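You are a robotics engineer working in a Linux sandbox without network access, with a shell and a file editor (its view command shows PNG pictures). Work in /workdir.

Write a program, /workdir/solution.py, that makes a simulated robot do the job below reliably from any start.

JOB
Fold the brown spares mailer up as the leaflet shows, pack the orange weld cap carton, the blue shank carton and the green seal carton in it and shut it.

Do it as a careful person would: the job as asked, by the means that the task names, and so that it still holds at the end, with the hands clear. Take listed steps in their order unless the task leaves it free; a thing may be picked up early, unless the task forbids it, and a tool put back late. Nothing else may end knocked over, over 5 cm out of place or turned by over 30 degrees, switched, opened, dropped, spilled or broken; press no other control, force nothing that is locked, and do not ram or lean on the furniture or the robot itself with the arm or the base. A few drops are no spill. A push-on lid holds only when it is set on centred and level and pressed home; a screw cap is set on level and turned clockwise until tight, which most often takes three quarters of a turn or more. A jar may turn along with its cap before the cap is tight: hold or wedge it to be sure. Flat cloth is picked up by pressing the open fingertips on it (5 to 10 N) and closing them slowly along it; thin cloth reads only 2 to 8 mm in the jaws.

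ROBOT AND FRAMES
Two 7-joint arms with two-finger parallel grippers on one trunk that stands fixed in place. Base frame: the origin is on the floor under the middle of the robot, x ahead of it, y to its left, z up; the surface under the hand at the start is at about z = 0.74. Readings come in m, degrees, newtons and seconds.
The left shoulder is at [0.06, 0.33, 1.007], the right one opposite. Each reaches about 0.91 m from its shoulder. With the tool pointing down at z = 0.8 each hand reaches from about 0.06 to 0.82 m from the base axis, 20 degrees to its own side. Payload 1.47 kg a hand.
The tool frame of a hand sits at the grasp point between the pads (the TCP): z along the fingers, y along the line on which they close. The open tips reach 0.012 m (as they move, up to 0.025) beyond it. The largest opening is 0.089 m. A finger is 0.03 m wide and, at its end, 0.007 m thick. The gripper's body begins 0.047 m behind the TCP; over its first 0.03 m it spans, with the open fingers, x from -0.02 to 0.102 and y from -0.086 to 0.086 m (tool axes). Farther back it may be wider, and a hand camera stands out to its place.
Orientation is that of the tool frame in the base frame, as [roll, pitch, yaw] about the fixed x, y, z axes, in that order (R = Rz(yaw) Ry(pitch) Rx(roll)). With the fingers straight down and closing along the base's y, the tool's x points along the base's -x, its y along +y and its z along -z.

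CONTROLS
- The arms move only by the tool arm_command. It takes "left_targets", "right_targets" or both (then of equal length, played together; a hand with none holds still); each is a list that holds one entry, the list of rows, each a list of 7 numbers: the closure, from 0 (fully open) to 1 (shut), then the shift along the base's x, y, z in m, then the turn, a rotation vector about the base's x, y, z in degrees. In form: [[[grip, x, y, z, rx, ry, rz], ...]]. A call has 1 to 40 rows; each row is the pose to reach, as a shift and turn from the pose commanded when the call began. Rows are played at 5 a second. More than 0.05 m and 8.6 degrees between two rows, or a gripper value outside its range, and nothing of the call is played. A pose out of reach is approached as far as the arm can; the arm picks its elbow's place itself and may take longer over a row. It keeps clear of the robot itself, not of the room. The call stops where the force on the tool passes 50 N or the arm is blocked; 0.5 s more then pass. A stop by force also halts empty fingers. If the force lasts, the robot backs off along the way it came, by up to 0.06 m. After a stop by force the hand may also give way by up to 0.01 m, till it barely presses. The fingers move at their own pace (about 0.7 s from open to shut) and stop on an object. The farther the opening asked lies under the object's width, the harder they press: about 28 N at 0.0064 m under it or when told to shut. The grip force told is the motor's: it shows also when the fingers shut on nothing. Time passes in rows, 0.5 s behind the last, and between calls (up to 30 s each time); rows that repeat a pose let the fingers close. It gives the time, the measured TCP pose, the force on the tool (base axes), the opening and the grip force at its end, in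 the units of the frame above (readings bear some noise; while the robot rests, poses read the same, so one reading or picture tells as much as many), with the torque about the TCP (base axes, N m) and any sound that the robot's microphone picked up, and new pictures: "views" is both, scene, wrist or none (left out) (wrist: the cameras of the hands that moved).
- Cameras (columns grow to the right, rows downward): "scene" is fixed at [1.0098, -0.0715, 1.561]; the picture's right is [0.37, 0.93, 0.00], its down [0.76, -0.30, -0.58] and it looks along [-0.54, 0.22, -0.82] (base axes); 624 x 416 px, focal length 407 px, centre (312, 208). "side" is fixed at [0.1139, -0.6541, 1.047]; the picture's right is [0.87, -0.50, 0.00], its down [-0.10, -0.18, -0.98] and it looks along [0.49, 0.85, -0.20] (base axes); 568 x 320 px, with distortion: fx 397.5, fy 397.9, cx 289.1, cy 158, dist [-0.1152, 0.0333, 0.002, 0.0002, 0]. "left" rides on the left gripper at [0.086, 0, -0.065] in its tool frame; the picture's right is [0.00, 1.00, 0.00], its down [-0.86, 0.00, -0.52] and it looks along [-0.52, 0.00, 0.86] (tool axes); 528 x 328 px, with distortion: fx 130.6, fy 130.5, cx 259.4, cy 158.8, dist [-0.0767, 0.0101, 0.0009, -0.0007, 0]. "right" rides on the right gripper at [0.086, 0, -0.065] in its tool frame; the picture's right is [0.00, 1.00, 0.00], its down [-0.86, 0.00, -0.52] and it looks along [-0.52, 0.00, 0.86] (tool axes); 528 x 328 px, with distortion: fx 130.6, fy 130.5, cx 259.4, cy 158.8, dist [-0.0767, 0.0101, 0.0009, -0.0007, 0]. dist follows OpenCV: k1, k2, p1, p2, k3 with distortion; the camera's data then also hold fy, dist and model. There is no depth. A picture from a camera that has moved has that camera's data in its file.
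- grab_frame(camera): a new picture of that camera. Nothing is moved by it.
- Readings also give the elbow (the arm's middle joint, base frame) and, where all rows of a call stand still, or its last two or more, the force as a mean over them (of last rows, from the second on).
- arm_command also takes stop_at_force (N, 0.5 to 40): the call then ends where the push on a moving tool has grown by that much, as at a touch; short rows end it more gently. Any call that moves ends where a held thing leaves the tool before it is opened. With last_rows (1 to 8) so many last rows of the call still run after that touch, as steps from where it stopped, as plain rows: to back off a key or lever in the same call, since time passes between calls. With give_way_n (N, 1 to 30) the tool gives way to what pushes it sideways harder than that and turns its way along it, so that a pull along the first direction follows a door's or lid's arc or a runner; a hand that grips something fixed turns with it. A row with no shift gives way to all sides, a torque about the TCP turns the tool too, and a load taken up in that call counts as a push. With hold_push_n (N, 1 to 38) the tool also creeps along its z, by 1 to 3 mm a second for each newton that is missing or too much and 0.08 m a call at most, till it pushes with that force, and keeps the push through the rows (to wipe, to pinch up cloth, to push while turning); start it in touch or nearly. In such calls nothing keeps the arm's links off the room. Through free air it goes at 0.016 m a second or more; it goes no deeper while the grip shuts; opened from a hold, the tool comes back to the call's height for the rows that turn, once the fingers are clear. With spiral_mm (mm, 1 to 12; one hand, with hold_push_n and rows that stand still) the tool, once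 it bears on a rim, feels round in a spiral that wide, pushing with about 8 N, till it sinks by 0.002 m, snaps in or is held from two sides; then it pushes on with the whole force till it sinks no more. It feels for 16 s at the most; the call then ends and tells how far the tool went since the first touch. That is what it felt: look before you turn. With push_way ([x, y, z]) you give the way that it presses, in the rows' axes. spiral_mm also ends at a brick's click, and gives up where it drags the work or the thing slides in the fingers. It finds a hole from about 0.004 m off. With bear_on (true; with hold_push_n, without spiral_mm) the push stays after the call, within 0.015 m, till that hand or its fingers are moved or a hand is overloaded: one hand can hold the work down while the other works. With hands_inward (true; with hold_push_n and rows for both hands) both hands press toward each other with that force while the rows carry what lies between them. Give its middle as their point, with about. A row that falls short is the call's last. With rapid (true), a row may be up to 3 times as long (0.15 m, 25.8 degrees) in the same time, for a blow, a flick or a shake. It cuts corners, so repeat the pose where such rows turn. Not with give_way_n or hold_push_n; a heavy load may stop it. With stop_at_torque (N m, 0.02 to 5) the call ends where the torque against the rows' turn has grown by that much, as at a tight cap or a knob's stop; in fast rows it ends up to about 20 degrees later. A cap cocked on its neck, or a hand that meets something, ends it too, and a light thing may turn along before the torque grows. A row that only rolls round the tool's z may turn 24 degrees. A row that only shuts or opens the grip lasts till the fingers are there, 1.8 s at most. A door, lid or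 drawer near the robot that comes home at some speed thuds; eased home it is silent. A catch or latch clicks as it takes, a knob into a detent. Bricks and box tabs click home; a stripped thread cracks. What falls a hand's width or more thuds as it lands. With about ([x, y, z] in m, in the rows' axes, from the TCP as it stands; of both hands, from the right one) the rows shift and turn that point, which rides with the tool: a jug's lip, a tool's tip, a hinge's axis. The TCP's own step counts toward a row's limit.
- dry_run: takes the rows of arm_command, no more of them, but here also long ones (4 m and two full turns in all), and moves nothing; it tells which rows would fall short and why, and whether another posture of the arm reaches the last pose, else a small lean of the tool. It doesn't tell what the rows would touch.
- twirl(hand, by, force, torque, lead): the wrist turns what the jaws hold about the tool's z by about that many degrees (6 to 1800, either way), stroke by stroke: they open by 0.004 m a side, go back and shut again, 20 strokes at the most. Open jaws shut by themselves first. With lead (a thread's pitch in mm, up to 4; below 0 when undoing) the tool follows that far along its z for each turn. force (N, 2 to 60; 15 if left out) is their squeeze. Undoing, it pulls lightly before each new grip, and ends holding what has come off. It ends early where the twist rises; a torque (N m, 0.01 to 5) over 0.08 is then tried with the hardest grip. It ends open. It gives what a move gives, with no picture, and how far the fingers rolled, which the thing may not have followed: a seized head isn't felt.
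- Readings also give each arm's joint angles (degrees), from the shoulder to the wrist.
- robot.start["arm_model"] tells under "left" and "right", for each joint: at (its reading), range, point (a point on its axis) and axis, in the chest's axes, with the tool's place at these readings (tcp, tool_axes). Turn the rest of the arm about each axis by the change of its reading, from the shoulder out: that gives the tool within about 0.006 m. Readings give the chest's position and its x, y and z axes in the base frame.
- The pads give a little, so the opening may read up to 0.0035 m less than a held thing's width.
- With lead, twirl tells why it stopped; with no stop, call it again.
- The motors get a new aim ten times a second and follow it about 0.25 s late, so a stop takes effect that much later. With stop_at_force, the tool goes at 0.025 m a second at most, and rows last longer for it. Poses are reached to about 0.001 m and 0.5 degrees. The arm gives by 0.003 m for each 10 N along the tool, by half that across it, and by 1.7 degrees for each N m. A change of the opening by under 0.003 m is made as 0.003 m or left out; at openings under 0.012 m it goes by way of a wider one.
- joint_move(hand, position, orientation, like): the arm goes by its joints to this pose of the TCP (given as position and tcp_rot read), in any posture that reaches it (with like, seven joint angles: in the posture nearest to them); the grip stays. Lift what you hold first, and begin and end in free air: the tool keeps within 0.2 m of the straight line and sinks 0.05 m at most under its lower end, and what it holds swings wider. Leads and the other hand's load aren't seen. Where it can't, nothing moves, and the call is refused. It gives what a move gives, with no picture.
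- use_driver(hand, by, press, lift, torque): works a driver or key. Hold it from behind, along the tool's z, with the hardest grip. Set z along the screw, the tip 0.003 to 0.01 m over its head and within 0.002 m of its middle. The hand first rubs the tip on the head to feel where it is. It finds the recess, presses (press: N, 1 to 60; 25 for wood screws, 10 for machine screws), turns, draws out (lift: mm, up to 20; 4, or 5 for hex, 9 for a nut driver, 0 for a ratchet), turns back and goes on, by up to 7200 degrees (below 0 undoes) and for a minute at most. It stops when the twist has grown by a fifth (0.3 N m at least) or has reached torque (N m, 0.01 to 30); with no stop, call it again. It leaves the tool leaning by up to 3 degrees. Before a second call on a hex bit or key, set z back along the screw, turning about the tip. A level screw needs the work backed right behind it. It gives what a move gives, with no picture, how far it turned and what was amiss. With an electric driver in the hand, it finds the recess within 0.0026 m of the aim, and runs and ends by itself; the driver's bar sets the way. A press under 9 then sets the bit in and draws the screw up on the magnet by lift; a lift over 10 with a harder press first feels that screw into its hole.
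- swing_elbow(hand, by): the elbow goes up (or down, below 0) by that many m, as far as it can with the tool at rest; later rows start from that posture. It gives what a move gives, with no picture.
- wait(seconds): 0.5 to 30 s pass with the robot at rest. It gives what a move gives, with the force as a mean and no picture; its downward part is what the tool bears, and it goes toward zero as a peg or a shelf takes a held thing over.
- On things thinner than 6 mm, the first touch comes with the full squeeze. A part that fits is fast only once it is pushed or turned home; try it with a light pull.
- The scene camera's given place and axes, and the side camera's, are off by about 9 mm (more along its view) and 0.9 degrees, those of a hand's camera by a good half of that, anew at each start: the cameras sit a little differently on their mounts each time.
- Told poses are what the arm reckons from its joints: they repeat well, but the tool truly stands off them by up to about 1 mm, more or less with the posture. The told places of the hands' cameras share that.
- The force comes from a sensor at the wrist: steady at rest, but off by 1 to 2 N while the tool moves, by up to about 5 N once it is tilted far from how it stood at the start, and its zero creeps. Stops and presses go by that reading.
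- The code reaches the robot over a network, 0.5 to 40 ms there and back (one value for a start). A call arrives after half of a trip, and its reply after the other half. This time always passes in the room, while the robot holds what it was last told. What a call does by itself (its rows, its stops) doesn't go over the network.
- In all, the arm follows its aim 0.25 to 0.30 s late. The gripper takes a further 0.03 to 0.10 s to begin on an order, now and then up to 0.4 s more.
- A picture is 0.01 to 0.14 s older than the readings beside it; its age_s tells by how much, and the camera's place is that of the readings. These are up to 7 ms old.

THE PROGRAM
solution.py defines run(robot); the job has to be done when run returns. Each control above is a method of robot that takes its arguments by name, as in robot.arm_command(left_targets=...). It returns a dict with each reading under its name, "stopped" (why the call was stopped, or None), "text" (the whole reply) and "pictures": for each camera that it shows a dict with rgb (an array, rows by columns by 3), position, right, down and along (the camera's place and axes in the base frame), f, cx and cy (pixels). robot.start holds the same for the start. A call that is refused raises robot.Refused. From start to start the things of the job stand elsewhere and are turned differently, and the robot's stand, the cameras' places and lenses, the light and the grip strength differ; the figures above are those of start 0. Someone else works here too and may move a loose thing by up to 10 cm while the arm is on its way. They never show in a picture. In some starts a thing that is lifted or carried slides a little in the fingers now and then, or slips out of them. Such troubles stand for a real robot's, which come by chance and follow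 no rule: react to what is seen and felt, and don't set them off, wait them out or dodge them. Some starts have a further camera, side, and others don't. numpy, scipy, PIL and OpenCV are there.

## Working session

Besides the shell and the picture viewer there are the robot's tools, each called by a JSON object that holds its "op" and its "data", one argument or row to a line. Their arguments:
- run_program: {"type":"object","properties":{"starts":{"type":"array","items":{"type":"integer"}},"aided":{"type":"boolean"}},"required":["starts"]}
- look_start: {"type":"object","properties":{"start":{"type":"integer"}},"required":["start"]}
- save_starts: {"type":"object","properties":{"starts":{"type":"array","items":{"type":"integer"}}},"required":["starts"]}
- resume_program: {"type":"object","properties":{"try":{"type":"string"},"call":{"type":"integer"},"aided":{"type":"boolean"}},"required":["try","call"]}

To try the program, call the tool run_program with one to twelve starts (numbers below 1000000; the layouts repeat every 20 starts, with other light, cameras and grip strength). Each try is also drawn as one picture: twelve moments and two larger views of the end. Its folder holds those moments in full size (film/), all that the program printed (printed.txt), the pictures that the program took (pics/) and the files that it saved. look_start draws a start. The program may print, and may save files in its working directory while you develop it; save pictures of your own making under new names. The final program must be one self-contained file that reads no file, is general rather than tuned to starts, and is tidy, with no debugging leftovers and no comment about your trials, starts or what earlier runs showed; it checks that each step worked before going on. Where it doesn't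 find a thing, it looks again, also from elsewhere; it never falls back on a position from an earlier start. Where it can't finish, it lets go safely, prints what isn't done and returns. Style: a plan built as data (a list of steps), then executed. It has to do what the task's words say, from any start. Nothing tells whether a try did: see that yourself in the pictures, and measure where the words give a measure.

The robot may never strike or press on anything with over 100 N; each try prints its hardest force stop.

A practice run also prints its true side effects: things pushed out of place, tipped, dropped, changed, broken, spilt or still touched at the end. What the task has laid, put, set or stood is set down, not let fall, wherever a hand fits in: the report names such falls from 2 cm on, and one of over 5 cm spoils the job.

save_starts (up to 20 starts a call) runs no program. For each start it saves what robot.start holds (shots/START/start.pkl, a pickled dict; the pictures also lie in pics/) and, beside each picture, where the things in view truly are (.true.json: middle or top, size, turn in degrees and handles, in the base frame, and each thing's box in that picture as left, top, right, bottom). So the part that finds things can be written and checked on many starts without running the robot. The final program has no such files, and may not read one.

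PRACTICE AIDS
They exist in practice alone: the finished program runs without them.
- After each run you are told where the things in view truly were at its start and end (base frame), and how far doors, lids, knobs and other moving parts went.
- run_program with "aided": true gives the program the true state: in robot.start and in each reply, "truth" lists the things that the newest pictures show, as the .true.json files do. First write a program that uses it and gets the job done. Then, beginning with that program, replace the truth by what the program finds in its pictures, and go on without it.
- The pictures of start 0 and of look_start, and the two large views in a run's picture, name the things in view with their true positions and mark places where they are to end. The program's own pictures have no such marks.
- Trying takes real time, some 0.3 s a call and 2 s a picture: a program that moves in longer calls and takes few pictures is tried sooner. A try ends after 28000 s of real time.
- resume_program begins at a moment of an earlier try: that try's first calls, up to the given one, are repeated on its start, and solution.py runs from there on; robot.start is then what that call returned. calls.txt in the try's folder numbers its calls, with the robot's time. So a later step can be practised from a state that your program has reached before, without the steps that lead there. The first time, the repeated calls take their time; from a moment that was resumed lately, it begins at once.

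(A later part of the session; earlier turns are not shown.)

{"op": "run_program", "data": {
  "starts": [94,76,77,78,79,85]
}}

```text
start 94: the program ran to its end; ended at 899 s after 407 calls; force stops 0; side effects: none; picture: runs/119_start94/film.png
truly, at the start (base frame, m): brown spares mailer middle [0.415, 0.028, 0.741], turned -138.0 degrees; orange weld cap carton middle [0.605, 0.36, 0.753], turned 153.0 degrees; brown spares mailer inside top [0.417, 0.025, 0.743], turned -138.0 degrees; blue shank carton middle [0.565, -0.31, 0.753], turned -33.0 degrees; green seal carton middle [0.4, 0.257, 0.75], turned -21.0 degrees; brown spares mailer left inner wall middle [0.545, 0.146, 0.741], turned to 0.0 degrees (shut 90.0, open 0.0); brown spares mailer left wall top middle [0.524, 0.127, 0.741], turned to 0.0 degrees (shut 90.0, open 0.0); brown spares mailer left front ear middle [0.446, 0.162, 0.741], turned to -0.0 degrees (shut 90.0, open 0.0); brown spares mailer back wall middle [0.468, -0.031, 0.741], turned to -0.0 degrees (shut 90.0, open 0.0); brown spares mailer lid middle [0.52, -0.089, 0.741], turned to -0.0 degrees (shut 90.0, open 0.0); brown spares mailer right lid wing middle [0.447, -0.157, 0.741], turned to 0.0 degrees (shut 90.0, open 0.0); brown spares mailer left outer wall middle [0.503, 0.108, 0.741], turned to -0.0 degrees (shut 90.0, open 0.0); brown spares mailer right back ear middle [0.383, -0.106, 0.741], turned to 0.0 degrees (shut 90.0, open 0.0); brown spares mailer tuck flap middle [0.57, -0.144, 0.741], turned to -0.0 degrees (shut 90.0, open 0.0); brown spares mailer right outer wall middle [0.326, -0.052, 0.741], turned to -0.0 degrees (shut 90.0, open 0.0); brown spares mailer right wall top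 middle [0.305, -0.072, 0.741], turned to 0.0 degrees (shut 90.0, open 0.0)
truly, at the end (base frame, m): brown spares mailer middle [0.407, 0.026, 0.741], turned -91.0 degrees; orange weld cap carton middle [0.435, 0.062, 0.756], turned 88.0 degrees; brown spares mailer inside top [0.411, 0.026, 0.743], turned -91.0 degrees; blue shank carton middle [0.39, 0.013, 0.756], turned -91.0 degrees; green seal carton middle [0.43, -0.008, 0.753], turned 88.0 degrees; brown spares mailer left wall top middle [0.408, 0.117, 0.792], turned to 91.4 degrees (shut 90.0, open 0.0); brown spares mailer left outer wall middle [0.409, 0.12, 0.767], turned to 89.4 degrees (shut 90.0, open 0.0); brown spares mailer left lid wing middle [0.408, 0.109, 0.772], turned to 88.7 degrees (shut 90.0, open 0.0); brown spares mailer left front ear middle [0.378, 0.117, 0.766], turned to 89.4 degrees (shut 90.0, open 0.0); brown spares mailer left inner wall middle [0.408, 0.113, 0.767], turned to 87.8 degrees (shut 90.0, open 0.0); brown spares mailer left back ear middle [0.438, 0.116, 0.765], turned to 89.5 degrees (shut 90.0, open 0.0); brown spares mailer right wall top middle [0.405, -0.064, 0.792], turned to 92.7 degrees (shut 90.0, open 0.0); brown spares mailer right outer wall middle [0.405, -0.067, 0.767], turned to 89.5 degrees (shut 90.0, open 0.0); brown spares mailer right lid wing middle [0.405, -0.056, 0.772], turned to 88.7 degrees (shut 90.0, open 0.0); brown spares mailer right front ear middle [0.374, -0.063, 0.766], turned to 89.5 degrees (shut 90.0, open 0.0); brown spares mailer right inner wall middle [0.405, -0.06, 0.767], turned to 86.5 degrees (shut 90.0, open 0.0)
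truly, parts that move: brown spares mailer left inner wall turns from 90 (shut) to 0 (open) degrees: 0 at the start, 0 to 109.4 on the way, 87.8 at the end; brown spares mailer left wall top turns from 90 (shut) to 0 (open) degrees: 0 at the start, -0.2 to 94.9 on the way, 91.4 at the end; brown spares mailer left front ear turns from 90 (shut) to 0 (open) degrees: -0 at the start, -49.9 to 145.6 on the way, 89.4 at the end; brown spares mailer back wall turns from 90 (shut) to 0 (open) degrees: -0 at the start, -0 to 146.8 on the way, 91.4 at the end; brown spares mailer lid turns from 90 (shut) to 0 (open) degrees: -0 at the start, -3.4 to 91.1 on the way, 91 at the end; brown spares mailer right lid wing turns from 90 (shut) to 0 (open) degrees: 0 at the start, 0 to 148.5 on the way, 88.7 at the end; brown spares mailer left outer wall turns from 90 (shut) to 0 (open) degrees: -0 at the start, -0 to 90.6 on the way, 89.4 at the end; brown spares mailer right back ear turns from 90 (shut) to 0 (open) degrees: 0 at the start, -24.2 to 142.3 on the way, 89.5 at the end
The mailer is folded, packed and shut.

start 76: the program ran to its end; ended at 849 s after 388 calls; force stops 0; side effects: none; picture: runs/119_start76/film.png
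truly, at the start (base frame, m): brown spares mailer middle [0.543, -0.024, 0.741], turned -116.0 degrees; orange weld cap carton middle [0.629, 0.22, 0.753], turned -163.0 degrees; brown spares mailer inside top [0.546, -0.025, 0.743], turned -116.0 degrees; blue shank carton middle [0.548, -0.345, 0.753], turned 90.0 degrees; green seal carton middle [0.526, 0.237, 0.75], turned -72.0 degrees; brown spares mailer right inner wall middle [0.466, -0.182, 0.741], turned to 0.0 degrees (shut 90.0, open 0.0); brown spares mailer right wall top middle [0.478, -0.157, 0.741], turned to 0.0 degrees (shut 90.0, open 0.0); brown spares mailer right outer wall middle [0.491, -0.131, 0.741], turned to -0.0 degrees (shut 90.0, open 0.0); brown spares mailer right front ear middle [0.423, -0.091, 0.741], turned to -0.0 degrees (shut 90.0, open 0.0); brown spares mailer right back ear middle [0.563, -0.16, 0.741], turned to 0.0 degrees (shut 90.0, open 0.0); brown spares mailer left front ear middle [0.522, 0.113, 0.741], turned to -0.0 degrees (shut 90.0, open 0.0); brown spares mailer right lid wing middle [0.641, -0.183, 0.741], turned to 0.0 degrees (shut 90.0, open 0.0); brown spares mailer front wall middle [0.471, 0.011, 0.741], turned to 0.0 degrees (shut 90.0, open 0.0); brown spares mailer left outer wall middle [0.595, 0.083, 0.741], turned to -0.0 degrees (shut 90.0, open 0.0); brown spares mailer back wall middle [0.614, -0.058, 0.741], turned to -0.0 degrees (shut 90.0, open 0.0); brown spares mailer left wall top middle [0.607, 0.109, 0.741], turned to 0.0 degrees (shut 90.0, open 0.0)
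truly, at the end (base frame, m): brown spares mailer middle [0.487, 0.022, 0.741], turned -93.0 degrees; orange weld cap carton middle [0.513, 0.056, 0.756], turned -94.0 degrees; brown spares mailer inside top [0.491, 0.022, 0.743], turned -93.0 degrees; blue shank carton middle [0.472, 0.007, 0.756], turned 87.0 degrees; green seal carton middle [0.51, -0.016, 0.753], turned -93.0 degrees; brown spares mailer left wall top middle [0.492, 0.112, 0.793], turned to 89.7 degrees (shut 90.0, open 0.0); brown spares mailer left front ear middle [0.461, 0.114, 0.766], turned to 89.4 degrees (shut 90.0, open 0.0); brown spares mailer left outer wall middle [0.492, 0.116, 0.767], turned to 89.4 degrees (shut 90.0, open 0.0); brown spares mailer left lid wing middle [0.491, 0.104, 0.772], turned to 88.7 degrees (shut 90.0, open 0.0); brown spares mailer left inner wall middle [0.492, 0.108, 0.768], turned to 89.5 degrees (shut 90.0, open 0.0); brown spares mailer right wall top middle [0.483, -0.068, 0.792], turned to 92.6 degrees (shut 90.0, open 0.0); brown spares mailer left back ear middle [0.522, 0.111, 0.765], turned to 89.5 degrees (shut 90.0, open 0.0); brown spares mailer right front ear middle [0.452, -0.066, 0.766], turned to 89.5 degrees (shut 90.0, open 0.0); brown spares mailer right outer wall middle [0.482, -0.071, 0.767], turned to 89.5 degrees (shut 90.0, open 0.0); brown spares mailer right lid wing middle [0.483, -0.06, 0.772], turned to 88.7 degrees (shut 90.0, open 0.0); brown spares mailer right inner wall middle [0.483, -0.064, 0.767], turned to 86.6 degrees (shut 90.0, open 0.0)
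truly, parts that move: brown spares mailer right inner wall turns from 90 (shut) to 0 (open) degrees: 0 at the start, 0 to 109.3 on the way, 86.6 at the end; brown spares mailer right wall top turns from 90 (shut) to 0 (open) degrees: 0 at the start, -0.1 to 99.1 on the way, 92.6 at the end; brown spares mailer right outer wall turns from 90 (shut) to 0 (open) degrees: -0 at the start, -0 to 90.6 on the way, 89.5 at the end; brown spares mailer right front ear turns from 90 (shut) to 0 (open) degrees: -0 at the start, -27.9 to 147.8 on the way, 89.5 at the end; brown spares mailer right back ear turns from 90 (shut) to 0 (open) degrees: 0 at the start, -23.5 to 142.5 on the way, 89.5 at the end; brown spares mailer left front ear turns from 90 (shut) to 0 (open) degrees: -0 at the start, -27.9 to 145.5 on the way, 89.4 at the end; brown spares mailer right lid wing turns from 90 (shut) to 0 (open) degrees: 0 at the start, 0 to 147.6 on the way, 88.7 at the end; brown spares mailer front wall turns from 90 (shut) to 0 (open) degrees: 0 at the start, 0 to 146.7 on the way, 89 at the end
The mailer is folded, packed and shut.

start 77: the program ran to its end; ended at 848 s after 373 calls; force stops 0; side effects: none; picture: runs/119_start77/film.png
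truly, at the start (base frame, m): brown spares mailer middle [0.609, -0.048, 0.741], turned 46.0 degrees; orange weld cap carton middle [0.511, 0.26, 0.753], turned -2.0 degrees; brown spares mailer inside top [0.606, -0.045, 0.743], turned 46.0 degrees; blue shank carton middle [0.578, -0.3, 0.753], turned 31.0 degrees; green seal carton middle [0.478, 0.356, 0.75], turned -13.0 degrees; brown spares mailer left back ear middle [0.474, -0.076, 0.741], turned to 0.0 degrees (shut 90.0, open 0.0); brown spares mailer left inner wall middle [0.487, -0.176, 0.741], turned to 0.0 degrees (shut 90.0, open 0.0); brown spares mailer left wall top middle [0.506, -0.155, 0.741], turned to 0.0 degrees (shut 90.0, open 0.0); brown spares mailer left outer wall middle [0.526, -0.134, 0.741], turned to -0.0 degrees (shut 90.0, open 0.0); brown spares mailer left lid wing middle [0.424, -0.011, 0.741], turned to 0.0 degrees (shut 90.0, open 0.0); brown spares mailer left front ear middle [0.587, -0.184, 0.741], turned to -0.0 degrees (shut 90.0, open 0.0); brown spares mailer tuck flap middle [0.441, 0.112, 0.741], turned to -0.0 degrees (shut 90.0, open 0.0); brown spares mailer back wall middle [0.551, 0.007, 0.741], turned to -0.0 degrees (shut 90.0, open 0.0); brown spares mailer lid middle [0.495, 0.061, 0.741], turned to -0.0 degrees (shut 90.0, open 0.0); brown spares mailer right lid wing middle [0.563, 0.134, 0.741], turned to 0.0 degrees (shut 90.0, open 0.0); brown spares mailer front wall middle [0.666, -0.103, 0.741], turned to 0.0 degrees (shut 90.0, open 0.0)
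truly, at the end (base frame, m): brown spares mailer middle [0.497, 0.025, 0.741], turned -91.0 degrees; orange weld cap carton middle [0.522, 0.059, 0.756], turned 89.0 degrees; brown spares mailer inside top [0.501, 0.025, 0.743], turned -91.0 degrees; blue shank carton middle [0.48, 0.009, 0.756], turned -91.0 degrees; green seal carton middle [0.521, -0.012, 0.753], turned 89.0 degrees; brown spares mailer left wall top middle [0.498, 0.115, 0.793], turned to 87.3 degrees (shut 90.0, open 0.0); brown spares mailer left front ear middle [0.467, 0.115, 0.766], turned to 89.4 degrees (shut 90.0, open 0.0); brown spares mailer left outer wall middle [0.498, 0.118, 0.767], turned to 89.4 degrees (shut 90.0, open 0.0); brown spares mailer left lid wing middle [0.498, 0.107, 0.772], turned to 88.7 degrees (shut 90.0, open 0.0); brown spares mailer left inner wall middle [0.498, 0.111, 0.768], turned to 91.9 degrees (shut 90.0, open 0.0); brown spares mailer right wall top middle [0.495, -0.066, 0.792], turned to 92.5 degrees (shut 90.0, open 0.0); brown spares mailer left back ear middle [0.528, 0.114, 0.765], turned to 89.5 degrees (shut 90.0, open 0.0); brown spares mailer right front ear middle [0.464, -0.065, 0.766], turned to 89.5 degrees (shut 90.0, open 0.0); brown spares mailer right outer wall middle [0.495, -0.069, 0.767], turned to 89.5 degrees (shut 90.0, open 0.0); brown spares mailer right lid wing middle [0.495, -0.058, 0.772], turned to 88.7 degrees (shut 90.0, open 0.0); brown spares mailer right inner wall middle [0.495, -0.062, 0.767], turned to 86.7 degrees (shut 90.0, open 0.0)
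truly, parts that move: brown spares mailer left back ear turns from 90 (shut) to 0 (open) degrees: 0 at the start, -23.2 to 141.8 on the way, 89.5 at the end; brown spares mailer left inner wall turns from 90 (shut) to 0 (open) degrees: 0 at the start, 0 to 110.3 on the way, 91.9 at the end; brown spares mailer left wall top turns from 90 (shut) to 0 (open) degrees: 0 at the start, -0.1 to 89 on the way, 87.3 at the end; brown spares mailer left outer wall turns from 90 (shut) to 0 (open) degrees: -0 at the start, -0 to 90.6 on the way, 89.4 at the end; brown spares mailer left lid wing turns from 90 (shut) to 0 (open) degrees: 0 at the start, -0.3 to 147.3 on the way, 88.7 at the end; brown spares mailer left front ear turns from 90 (shut) to 0 (open) degrees: -0 at the start, -27.9 to 145.9 on the way, 89.4 at the end; brown spares mailer tuck flap turns from 90 (shut) to 0 (open) degrees: -0 at the start, -0 to 134.5 on the way, 88.5 at the end; brown spares mailer back wall turns from 90 (shut) to 0 (open) degrees: -0 at the start, -0 to 146.4 on the way, 91.4 at the end
The mailer is folded, packed and shut.

start 78: the program ran to its end; ended at 871 s after 403 calls; force stops 0; side effects: none; picture: runs/119_start78/film.png
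truly, at the start (base frame, m): brown spares mailer middle [0.499, 0.034, 0.741], turned -118.0 degrees; orange weld cap carton middle [0.396, 0.21, 0.753], turned -89.0 degrees; brown spares mailer inside top [0.503, 0.032, 0.743], turned -118.0 degrees; blue shank carton middle [0.582, -0.273, 0.753], turned 60.0 degrees; green seal carton middle [0.493, 0.261, 0.75], turned -167.0 degrees; brown spares mailer right inner wall middle [0.418, -0.122, 0.741], turned to 0.0 degrees (shut 90.0, open 0.0); brown spares mailer right back ear middle [0.516, -0.103, 0.741], turned to 0.0 degrees (shut 90.0, open 0.0); brown spares mailer right wall top middle [0.431, -0.097, 0.741], turned to 0.0 degrees (shut 90.0, open 0.0); brown spares mailer right outer wall middle [0.444, -0.072, 0.741], turned to -0.0 degrees (shut 90.0, open 0.0); brown spares mailer right lid wing middle [0.593, -0.129, 0.741], turned to 0.0 degrees (shut 90.0, open 0.0); brown spares mailer left inner wall middle [0.581, 0.19, 0.741], turned to 0.0 degrees (shut 90.0, open 0.0); brown spares mailer left wall top middle [0.568, 0.164, 0.741], turned to 0.0 degrees (shut 90.0, open 0.0); brown spares mailer right front ear middle [0.378, -0.031, 0.741], turned to -0.0 degrees (shut 90.0, open 0.0); brown spares mailer left front ear middle [0.483, 0.17, 0.741], turned to -0.0 degrees (shut 90.0, open 0.0); brown spares mailer back wall middle [0.57, -0.003, 0.741], turned to -0.0 degrees (shut 90.0, open 0.0); brown spares mailer left outer wall middle [0.555, 0.139, 0.741], turned to -0.0 degrees (shut 90.0, open 0.0)
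truly, at the end (base frame, m): brown spares mailer middle [0.404, 0.026, 0.741], turned -91.0 degrees; orange weld cap carton middle [0.432, 0.061, 0.756], turned -93.0 degrees; brown spares mailer inside top [0.408, 0.026, 0.743], turned -91.0 degrees; blue shank carton middle [0.389, 0.011, 0.756], turned -91.0 degrees; green seal carton middle [0.427, -0.01, 0.753], turned -92.0 degrees; brown spares mailer left wall top middle [0.406, 0.116, 0.792], turned to 91.4 degrees (shut 90.0, open 0.0); brown spares mailer left outer wall middle [0.406, 0.119, 0.767], turned to 89.4 degrees (shut 90.0, open 0.0); brown spares mailer left lid wing middle [0.405, 0.108, 0.772], turned to 89.0 degrees (shut 90.0, open 0.0); brown spares mailer left front ear middle [0.375, 0.116, 0.766], turned to 89.5 degrees (shut 90.0, open 0.0); brown spares mailer left inner wall middle [0.406, 0.112, 0.767], turned to 87.8 degrees (shut 90.0, open 0.0); brown spares mailer left back ear middle [0.436, 0.115, 0.765], turned to 89.5 degrees (shut 90.0, open 0.0); brown spares mailer right wall top middle [0.403, -0.064, 0.792], turned to 92.6 degrees (shut 90.0, open 0.0); brown spares mailer right outer wall middle [0.403, -0.068, 0.767], turned to 89.5 degrees (shut 90.0, open 0.0); brown spares mailer right lid wing middle [0.403, -0.057, 0.772], turned to 88.7 degrees (shut 90.0, open 0.0); brown spares mailer right front ear middle [0.372, -0.064, 0.766], turned to 89.4 degrees (shut 90.0, open 0.0); brown spares mailer right inner wall middle [0.403, -0.061, 0.767], turned to 86.6 degrees (shut 90.0, open 0.0)
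truly, parts that move: brown spares mailer right inner wall turns from 90 (shut) to 0 (open) degrees: 0 at the start, 0 to 108.5 on the way, 86.6 at the end; brown spares mailer right back ear turns from 90 (shut) to 0 (open) degrees: 0 at the start, -25.1 to 143.4 on the way, 89.5 at the end; brown spares mailer right wall top turns from 90 (shut) to 0 (open) degrees: 0 at the start, -0.1 to 99.1 on the way, 92.6 at the end; brown spares mailer right outer wall turns from 90 (shut) to 0 (open) degrees: -0 at the start, -0 to 90.6 on the way, 89.5 at the end; brown spares mailer right lid wing turns from 90 (shut) to 0 (open) degrees: 0 at the start, 0 to 149.5 on the way, 88.7 at the end; brown spares mailer left inner wall turns from 90 (shut) to 0 (open) degrees: 0 at the start, 0 to 110 on the way, 87.8 at the end; brown spares mailer left wall top turns from 90 (shut) to 0 (open) degrees: 0 at the start, -0.2 to 97.9 on the way, 91.4 at the end; brown spares mailer right front ear turns from 90 (shut) to 0 (open) degrees: -0 at the start, -37.7 to 147.3 on the way, 89.4 at the end
The mailer is folded, packed and shut.

start 79: the program ran to its end; ended at 838 s after 368 calls; force stops 0; side effects: none; picture: runs/119_start79/film.png
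truly, at the start (base frame, m): brown spares mailer middle [0.604, 0.067, 0.741], turned -37.0 degrees; orange weld cap carton middle [0.453, 0.512, 0.753], turned -141.0 degrees; brown spares mailer inside top [0.606, 0.07, 0.743], turned -37.0 degrees; blue shank carton middle [0.511, -0.155, 0.753], turned 178.0 degrees; green seal carton middle [0.553, 0.328, 0.75], turned 93.0 degrees; brown spares mailer front wall middle [0.556, 0.003, 0.741], turned to 0.0 degrees (shut 90.0, open 0.0); brown spares mailer right front ear middle [0.647, -0.064, 0.741], turned to -0.0 degrees (shut 90.0, open 0.0); brown spares mailer left front ear middle [0.466, 0.073, 0.741], turned to -0.0 degrees (shut 90.0, open 0.0); brown spares mailer right outer wall middle [0.699, -0.005, 0.741], turned to -0.0 degrees (shut 90.0, open 0.0); brown spares mailer right wall top middle [0.722, -0.022, 0.741], turned to 0.0 degrees (shut 90.0, open 0.0); brown spares mailer left outer wall middle [0.509, 0.138, 0.741], turned to -0.0 degrees (shut 90.0, open 0.0); brown spares mailer right inner wall middle [0.745, -0.04, 0.741], turned to 0.0 degrees (shut 90.0, open 0.0); brown spares mailer left wall top middle [0.486, 0.156, 0.741], turned to 0.0 degrees (shut 90.0, open 0.0); brown spares mailer left inner wall middle [0.464, 0.173, 0.741], turned to 0.0 degrees (shut 90.0, open 0.0); brown spares mailer back wall middle [0.652, 0.13, 0.741], turned to -0.0 degrees (shut 90.0, open 0.0); brown spares mailer right back ear middle [0.742, 0.061, 0.741], turned to 0.0 degrees (shut 90.0, open 0.0)
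truly, at the end (base frame, m): brown spares mailer middle [0.439, 0.02, 0.741], turned -89.0 degrees; orange weld cap carton middle [0.462, 0.056, 0.756], turned 90.0 degrees; brown spares mailer inside top [0.443, 0.02, 0.743], turned -89.0 degrees; blue shank carton middle [0.424, 0.004, 0.756], turned 91.0 degrees; green seal carton middle [0.463, -0.015, 0.753], turned -89.0 degrees; brown spares mailer left wall top middle [0.438, 0.11, 0.793], turned to 87.8 degrees (shut 90.0, open 0.0); brown spares mailer left outer wall middle [0.438, 0.114, 0.767], turned to 89.4 degrees (shut 90.0, open 0.0); brown spares mailer left front ear middle [0.407, 0.11, 0.766], turned to 89.4 degrees (shut 90.0, open 0.0); brown spares mailer left lid wing middle [0.438, 0.103, 0.772], turned to 88.7 degrees (shut 90.0, open 0.0); brown spares mailer left inner wall middle [0.438, 0.107, 0.768], turned to 91.4 degrees (shut 90.0, open 0.0); brown spares mailer right wall top middle [0.44, -0.07, 0.792], turned to 92.6 degrees (shut 90.0, open 0.0); brown spares mailer left back ear middle [0.468, 0.111, 0.765], turned to 89.5 degrees (shut 90.0, open 0.0); brown spares mailer right outer wall middle [0.44, -0.073, 0.767], turned to 89.5 degrees (shut 90.0, open 0.0); brown spares mailer right front ear middle [0.409, -0.07, 0.766], turned to 89.4 degrees (shut 90.0, open 0.0); brown spares mailer right lid wing middle [0.44, -0.062, 0.772], turned to 88.7 degrees (shut 90.0, open 0.0); brown spares mailer right inner wall middle [0.44, -0.066, 0.767], turned to 86.6 degrees (shut 90.0, open 0.0)
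truly, parts that move: brown spares mailer front wall turns from 90 (shut) to 0 (open) degrees: 0 at the start, 0 to 146.3 on the way, 89.1 at the end; brown spares mailer right front ear turns from 90 (shut) to 0 (open) degrees: -0 at the start, -27.9 to 145.5 on the way, 89.4 at the end; brown spares mailer left front ear turns from 90 (shut) to 0 (open) degrees: -0 at the start, -27.9 to 146 on the way, 89.4 at the end; brown spares mailer right outer wall turns from 90 (shut) to 0 (open) degrees: -0 at the start, -0 to 90.6 on the way, 89.5 at the end; brown spares mailer right wall top turns from 90 (shut) to 0 (open) degrees: 0 at the start, -0.1 to 99.1 on the way, 92.6 at the end; brown spares mailer left outer wall turns from 90 (shut) to 0 (open) degrees: -0 at the start, -0 to 90.7 on the way, 89.4 at the end; brown spares mailer right inner wall turns from 90 (shut) to 0 (open) degrees: 0 at the start, 0 to 109.3 on the way, 86.6 at the end; brown spares mailer left wall top turns from 90 (shut) to 0 (open) degrees: 0 at the start, -0.2 to 89.5 on the way, 87.8 at the end
The mailer is folded, packed and shut.

start 85: the program ran to its end; ended at 819 s after 368 calls; force stops 0; side effects: none; picture: runs/119_start85/film.png
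truly, at the start (base frame, m): brown spares mailer middle [0.615, -0.033, 0.741], turned 107.0 degrees; orange weld cap carton middle [0.584, 0.335, 0.753], turned -104.0 degrees; brown spares mailer inside top [0.611, -0.035, 0.743], turned 107.0 degrees; blue shank carton middle [0.459, -0.318, 0.753], turned 129.0 degrees; green seal carton middle [0.45, 0.229, 0.75], turned -144.0 degrees; brown spares mailer right inner wall middle [0.564, 0.135, 0.741], turned to 0.0 degrees (shut 90.0, open 0.0); brown spares mailer right wall top middle [0.572, 0.108, 0.741], turned to 0.0 degrees (shut 90.0, open 0.0); brown spares mailer right outer wall middle [0.581, 0.081, 0.741], turned to -0.0 degrees (shut 90.0, open 0.0); brown spares mailer right back ear middle [0.507, 0.053, 0.741], turned to 0.0 degrees (shut 90.0, open 0.0); brown spares mailer right front ear middle [0.657, 0.097, 0.741], turned to -0.0 degrees (shut 90.0, open 0.0); brown spares mailer right lid wing middle [0.434, 0.017, 0.741], turned to 0.0 degrees (shut 90.0, open 0.0); brown spares mailer left lid wing middle [0.491, -0.175, 0.741], turned to 0.0 degrees (shut 90.0, open 0.0); brown spares mailer tuck flap middle [0.393, -0.1, 0.741], turned to -0.0 degrees (shut 90.0, open 0.0); brown spares mailer lid middle [0.464, -0.079, 0.741], turned to -0.0 degrees (shut 90.0, open 0.0); brown spares mailer back wall middle [0.538, -0.056, 0.741], turned to -0.0 degrees (shut 90.0, open 0.0); brown spares mailer left back ear middle [0.572, -0.164, 0.741], turned to 0.0 degrees (shut 90.0, open 0.0)
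truly, at the end (base frame, m): brown spares mailer middle [0.488, 0.023, 0.741], turned -92.0 degrees; orange weld cap carton middle [0.514, 0.058, 0.756], turned 87.0 degrees; brown spares mailer inside top [0.492, 0.023, 0.743], turned -92.0 degrees; blue shank carton middle [0.471, 0.007, 0.756], turned 88.0 degrees; green seal carton middle [0.511, -0.012, 0.753], turned -92.0 degrees; brown spares mailer left wall top middle [0.492, 0.113, 0.793], turned to 88.4 degrees (shut 90.0, open 0.0); brown spares mailer left front ear middle [0.461, 0.114, 0.766], turned to 89.4 degrees (shut 90.0, open 0.0); brown spares mailer left outer wall middle [0.492, 0.116, 0.767], turned to 89.4 degrees (shut 90.0, open 0.0); brown spares mailer left lid wing middle [0.491, 0.105, 0.772], turned to 88.7 degrees (shut 90.0, open 0.0); brown spares mailer left inner wall middle [0.492, 0.109, 0.768], turned to 90.8 degrees (shut 90.0, open 0.0); brown spares mailer right wall top middle [0.485, -0.067, 0.792], turned to 92.6 degrees (shut 90.0, open 0.0); brown spares mailer left back ear middle [0.522, 0.112, 0.765], turned to 89.5 degrees (shut 90.0, open 0.0); brown spares mailer right front ear middle [0.454, -0.066, 0.766], turned to 89.4 degrees (shut 90.0, open 0.0); brown spares mailer right outer wall middle [0.485, -0.071, 0.767], turned to 89.5 degrees (shut 90.0, open 0.0); brown spares mailer right lid wing middle [0.485, -0.06, 0.772], turned to 88.7 degrees (shut 90.0, open 0.0); brown spares mailer right inner wall middle [0.485, -0.064, 0.767], turned to 86.6 degrees (shut 90.0, open 0.0)
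truly, parts that move: brown spares mailer right inner wall turns from 90 (shut) to 0 (open) degrees: 0 at the start, 0 to 109.8 on the way, 86.6 at the end; brown spares mailer right wall top turns from 90 (shut) to 0 (open) degrees: 0 at the start, -0.1 to 99.2 on the way, 92.6 at the end; brown spares mailer right outer wall turns from 90 (shut) to 0 (open) degrees: -0 at the start, -0 to 90.6 on the way, 89.5 at the end; brown spares mailer right back ear turns from 90 (shut) to 0 (open) degrees: 0 at the start, -23.5 to 140.8 on the way, 89.5 at the end; brown spares mailer right front ear turns from 90 (shut) to 0 (open) degrees: -0 at the start, -27.7 to 145 on the way, 89.4 at the end; brown spares mailer right lid wing turns from 90 (shut) to 0 (open) degrees: 0 at the start, 0 to 150 on the way, 88.7 at the end; brown spares mailer left lid wing turns from 90 (shut) to 0 (open) degrees: 0 at the start, -0.4 to 148.5 on the way, 88.7 at the end; brown spares mailer tuck flap turns from 90 (shut) to 0 (open) degrees: -0 at the start, -0 to 133.9 on the way, 88.5 at the end
The mailer is folded, packed and shut.
```

```bash
cd /workdir && cmp solution.py sol_119.py && echo same && wc -l solution.py && ls | head -80
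```

```text
same
1400 solution.py
B
D
L
X
Y
Z
geo.py
mont.py
pics
rect.py
runs
shots
sol_094.py
sol_101.py
sol_103.py
sol_115.py
sol_116.py
sol_119.py
solution.py
src
src_049
src_053
src_073
src_082
src_093
src_101
src_103
src_113
src_115
src_116
src_119
start0
top.py
v
```

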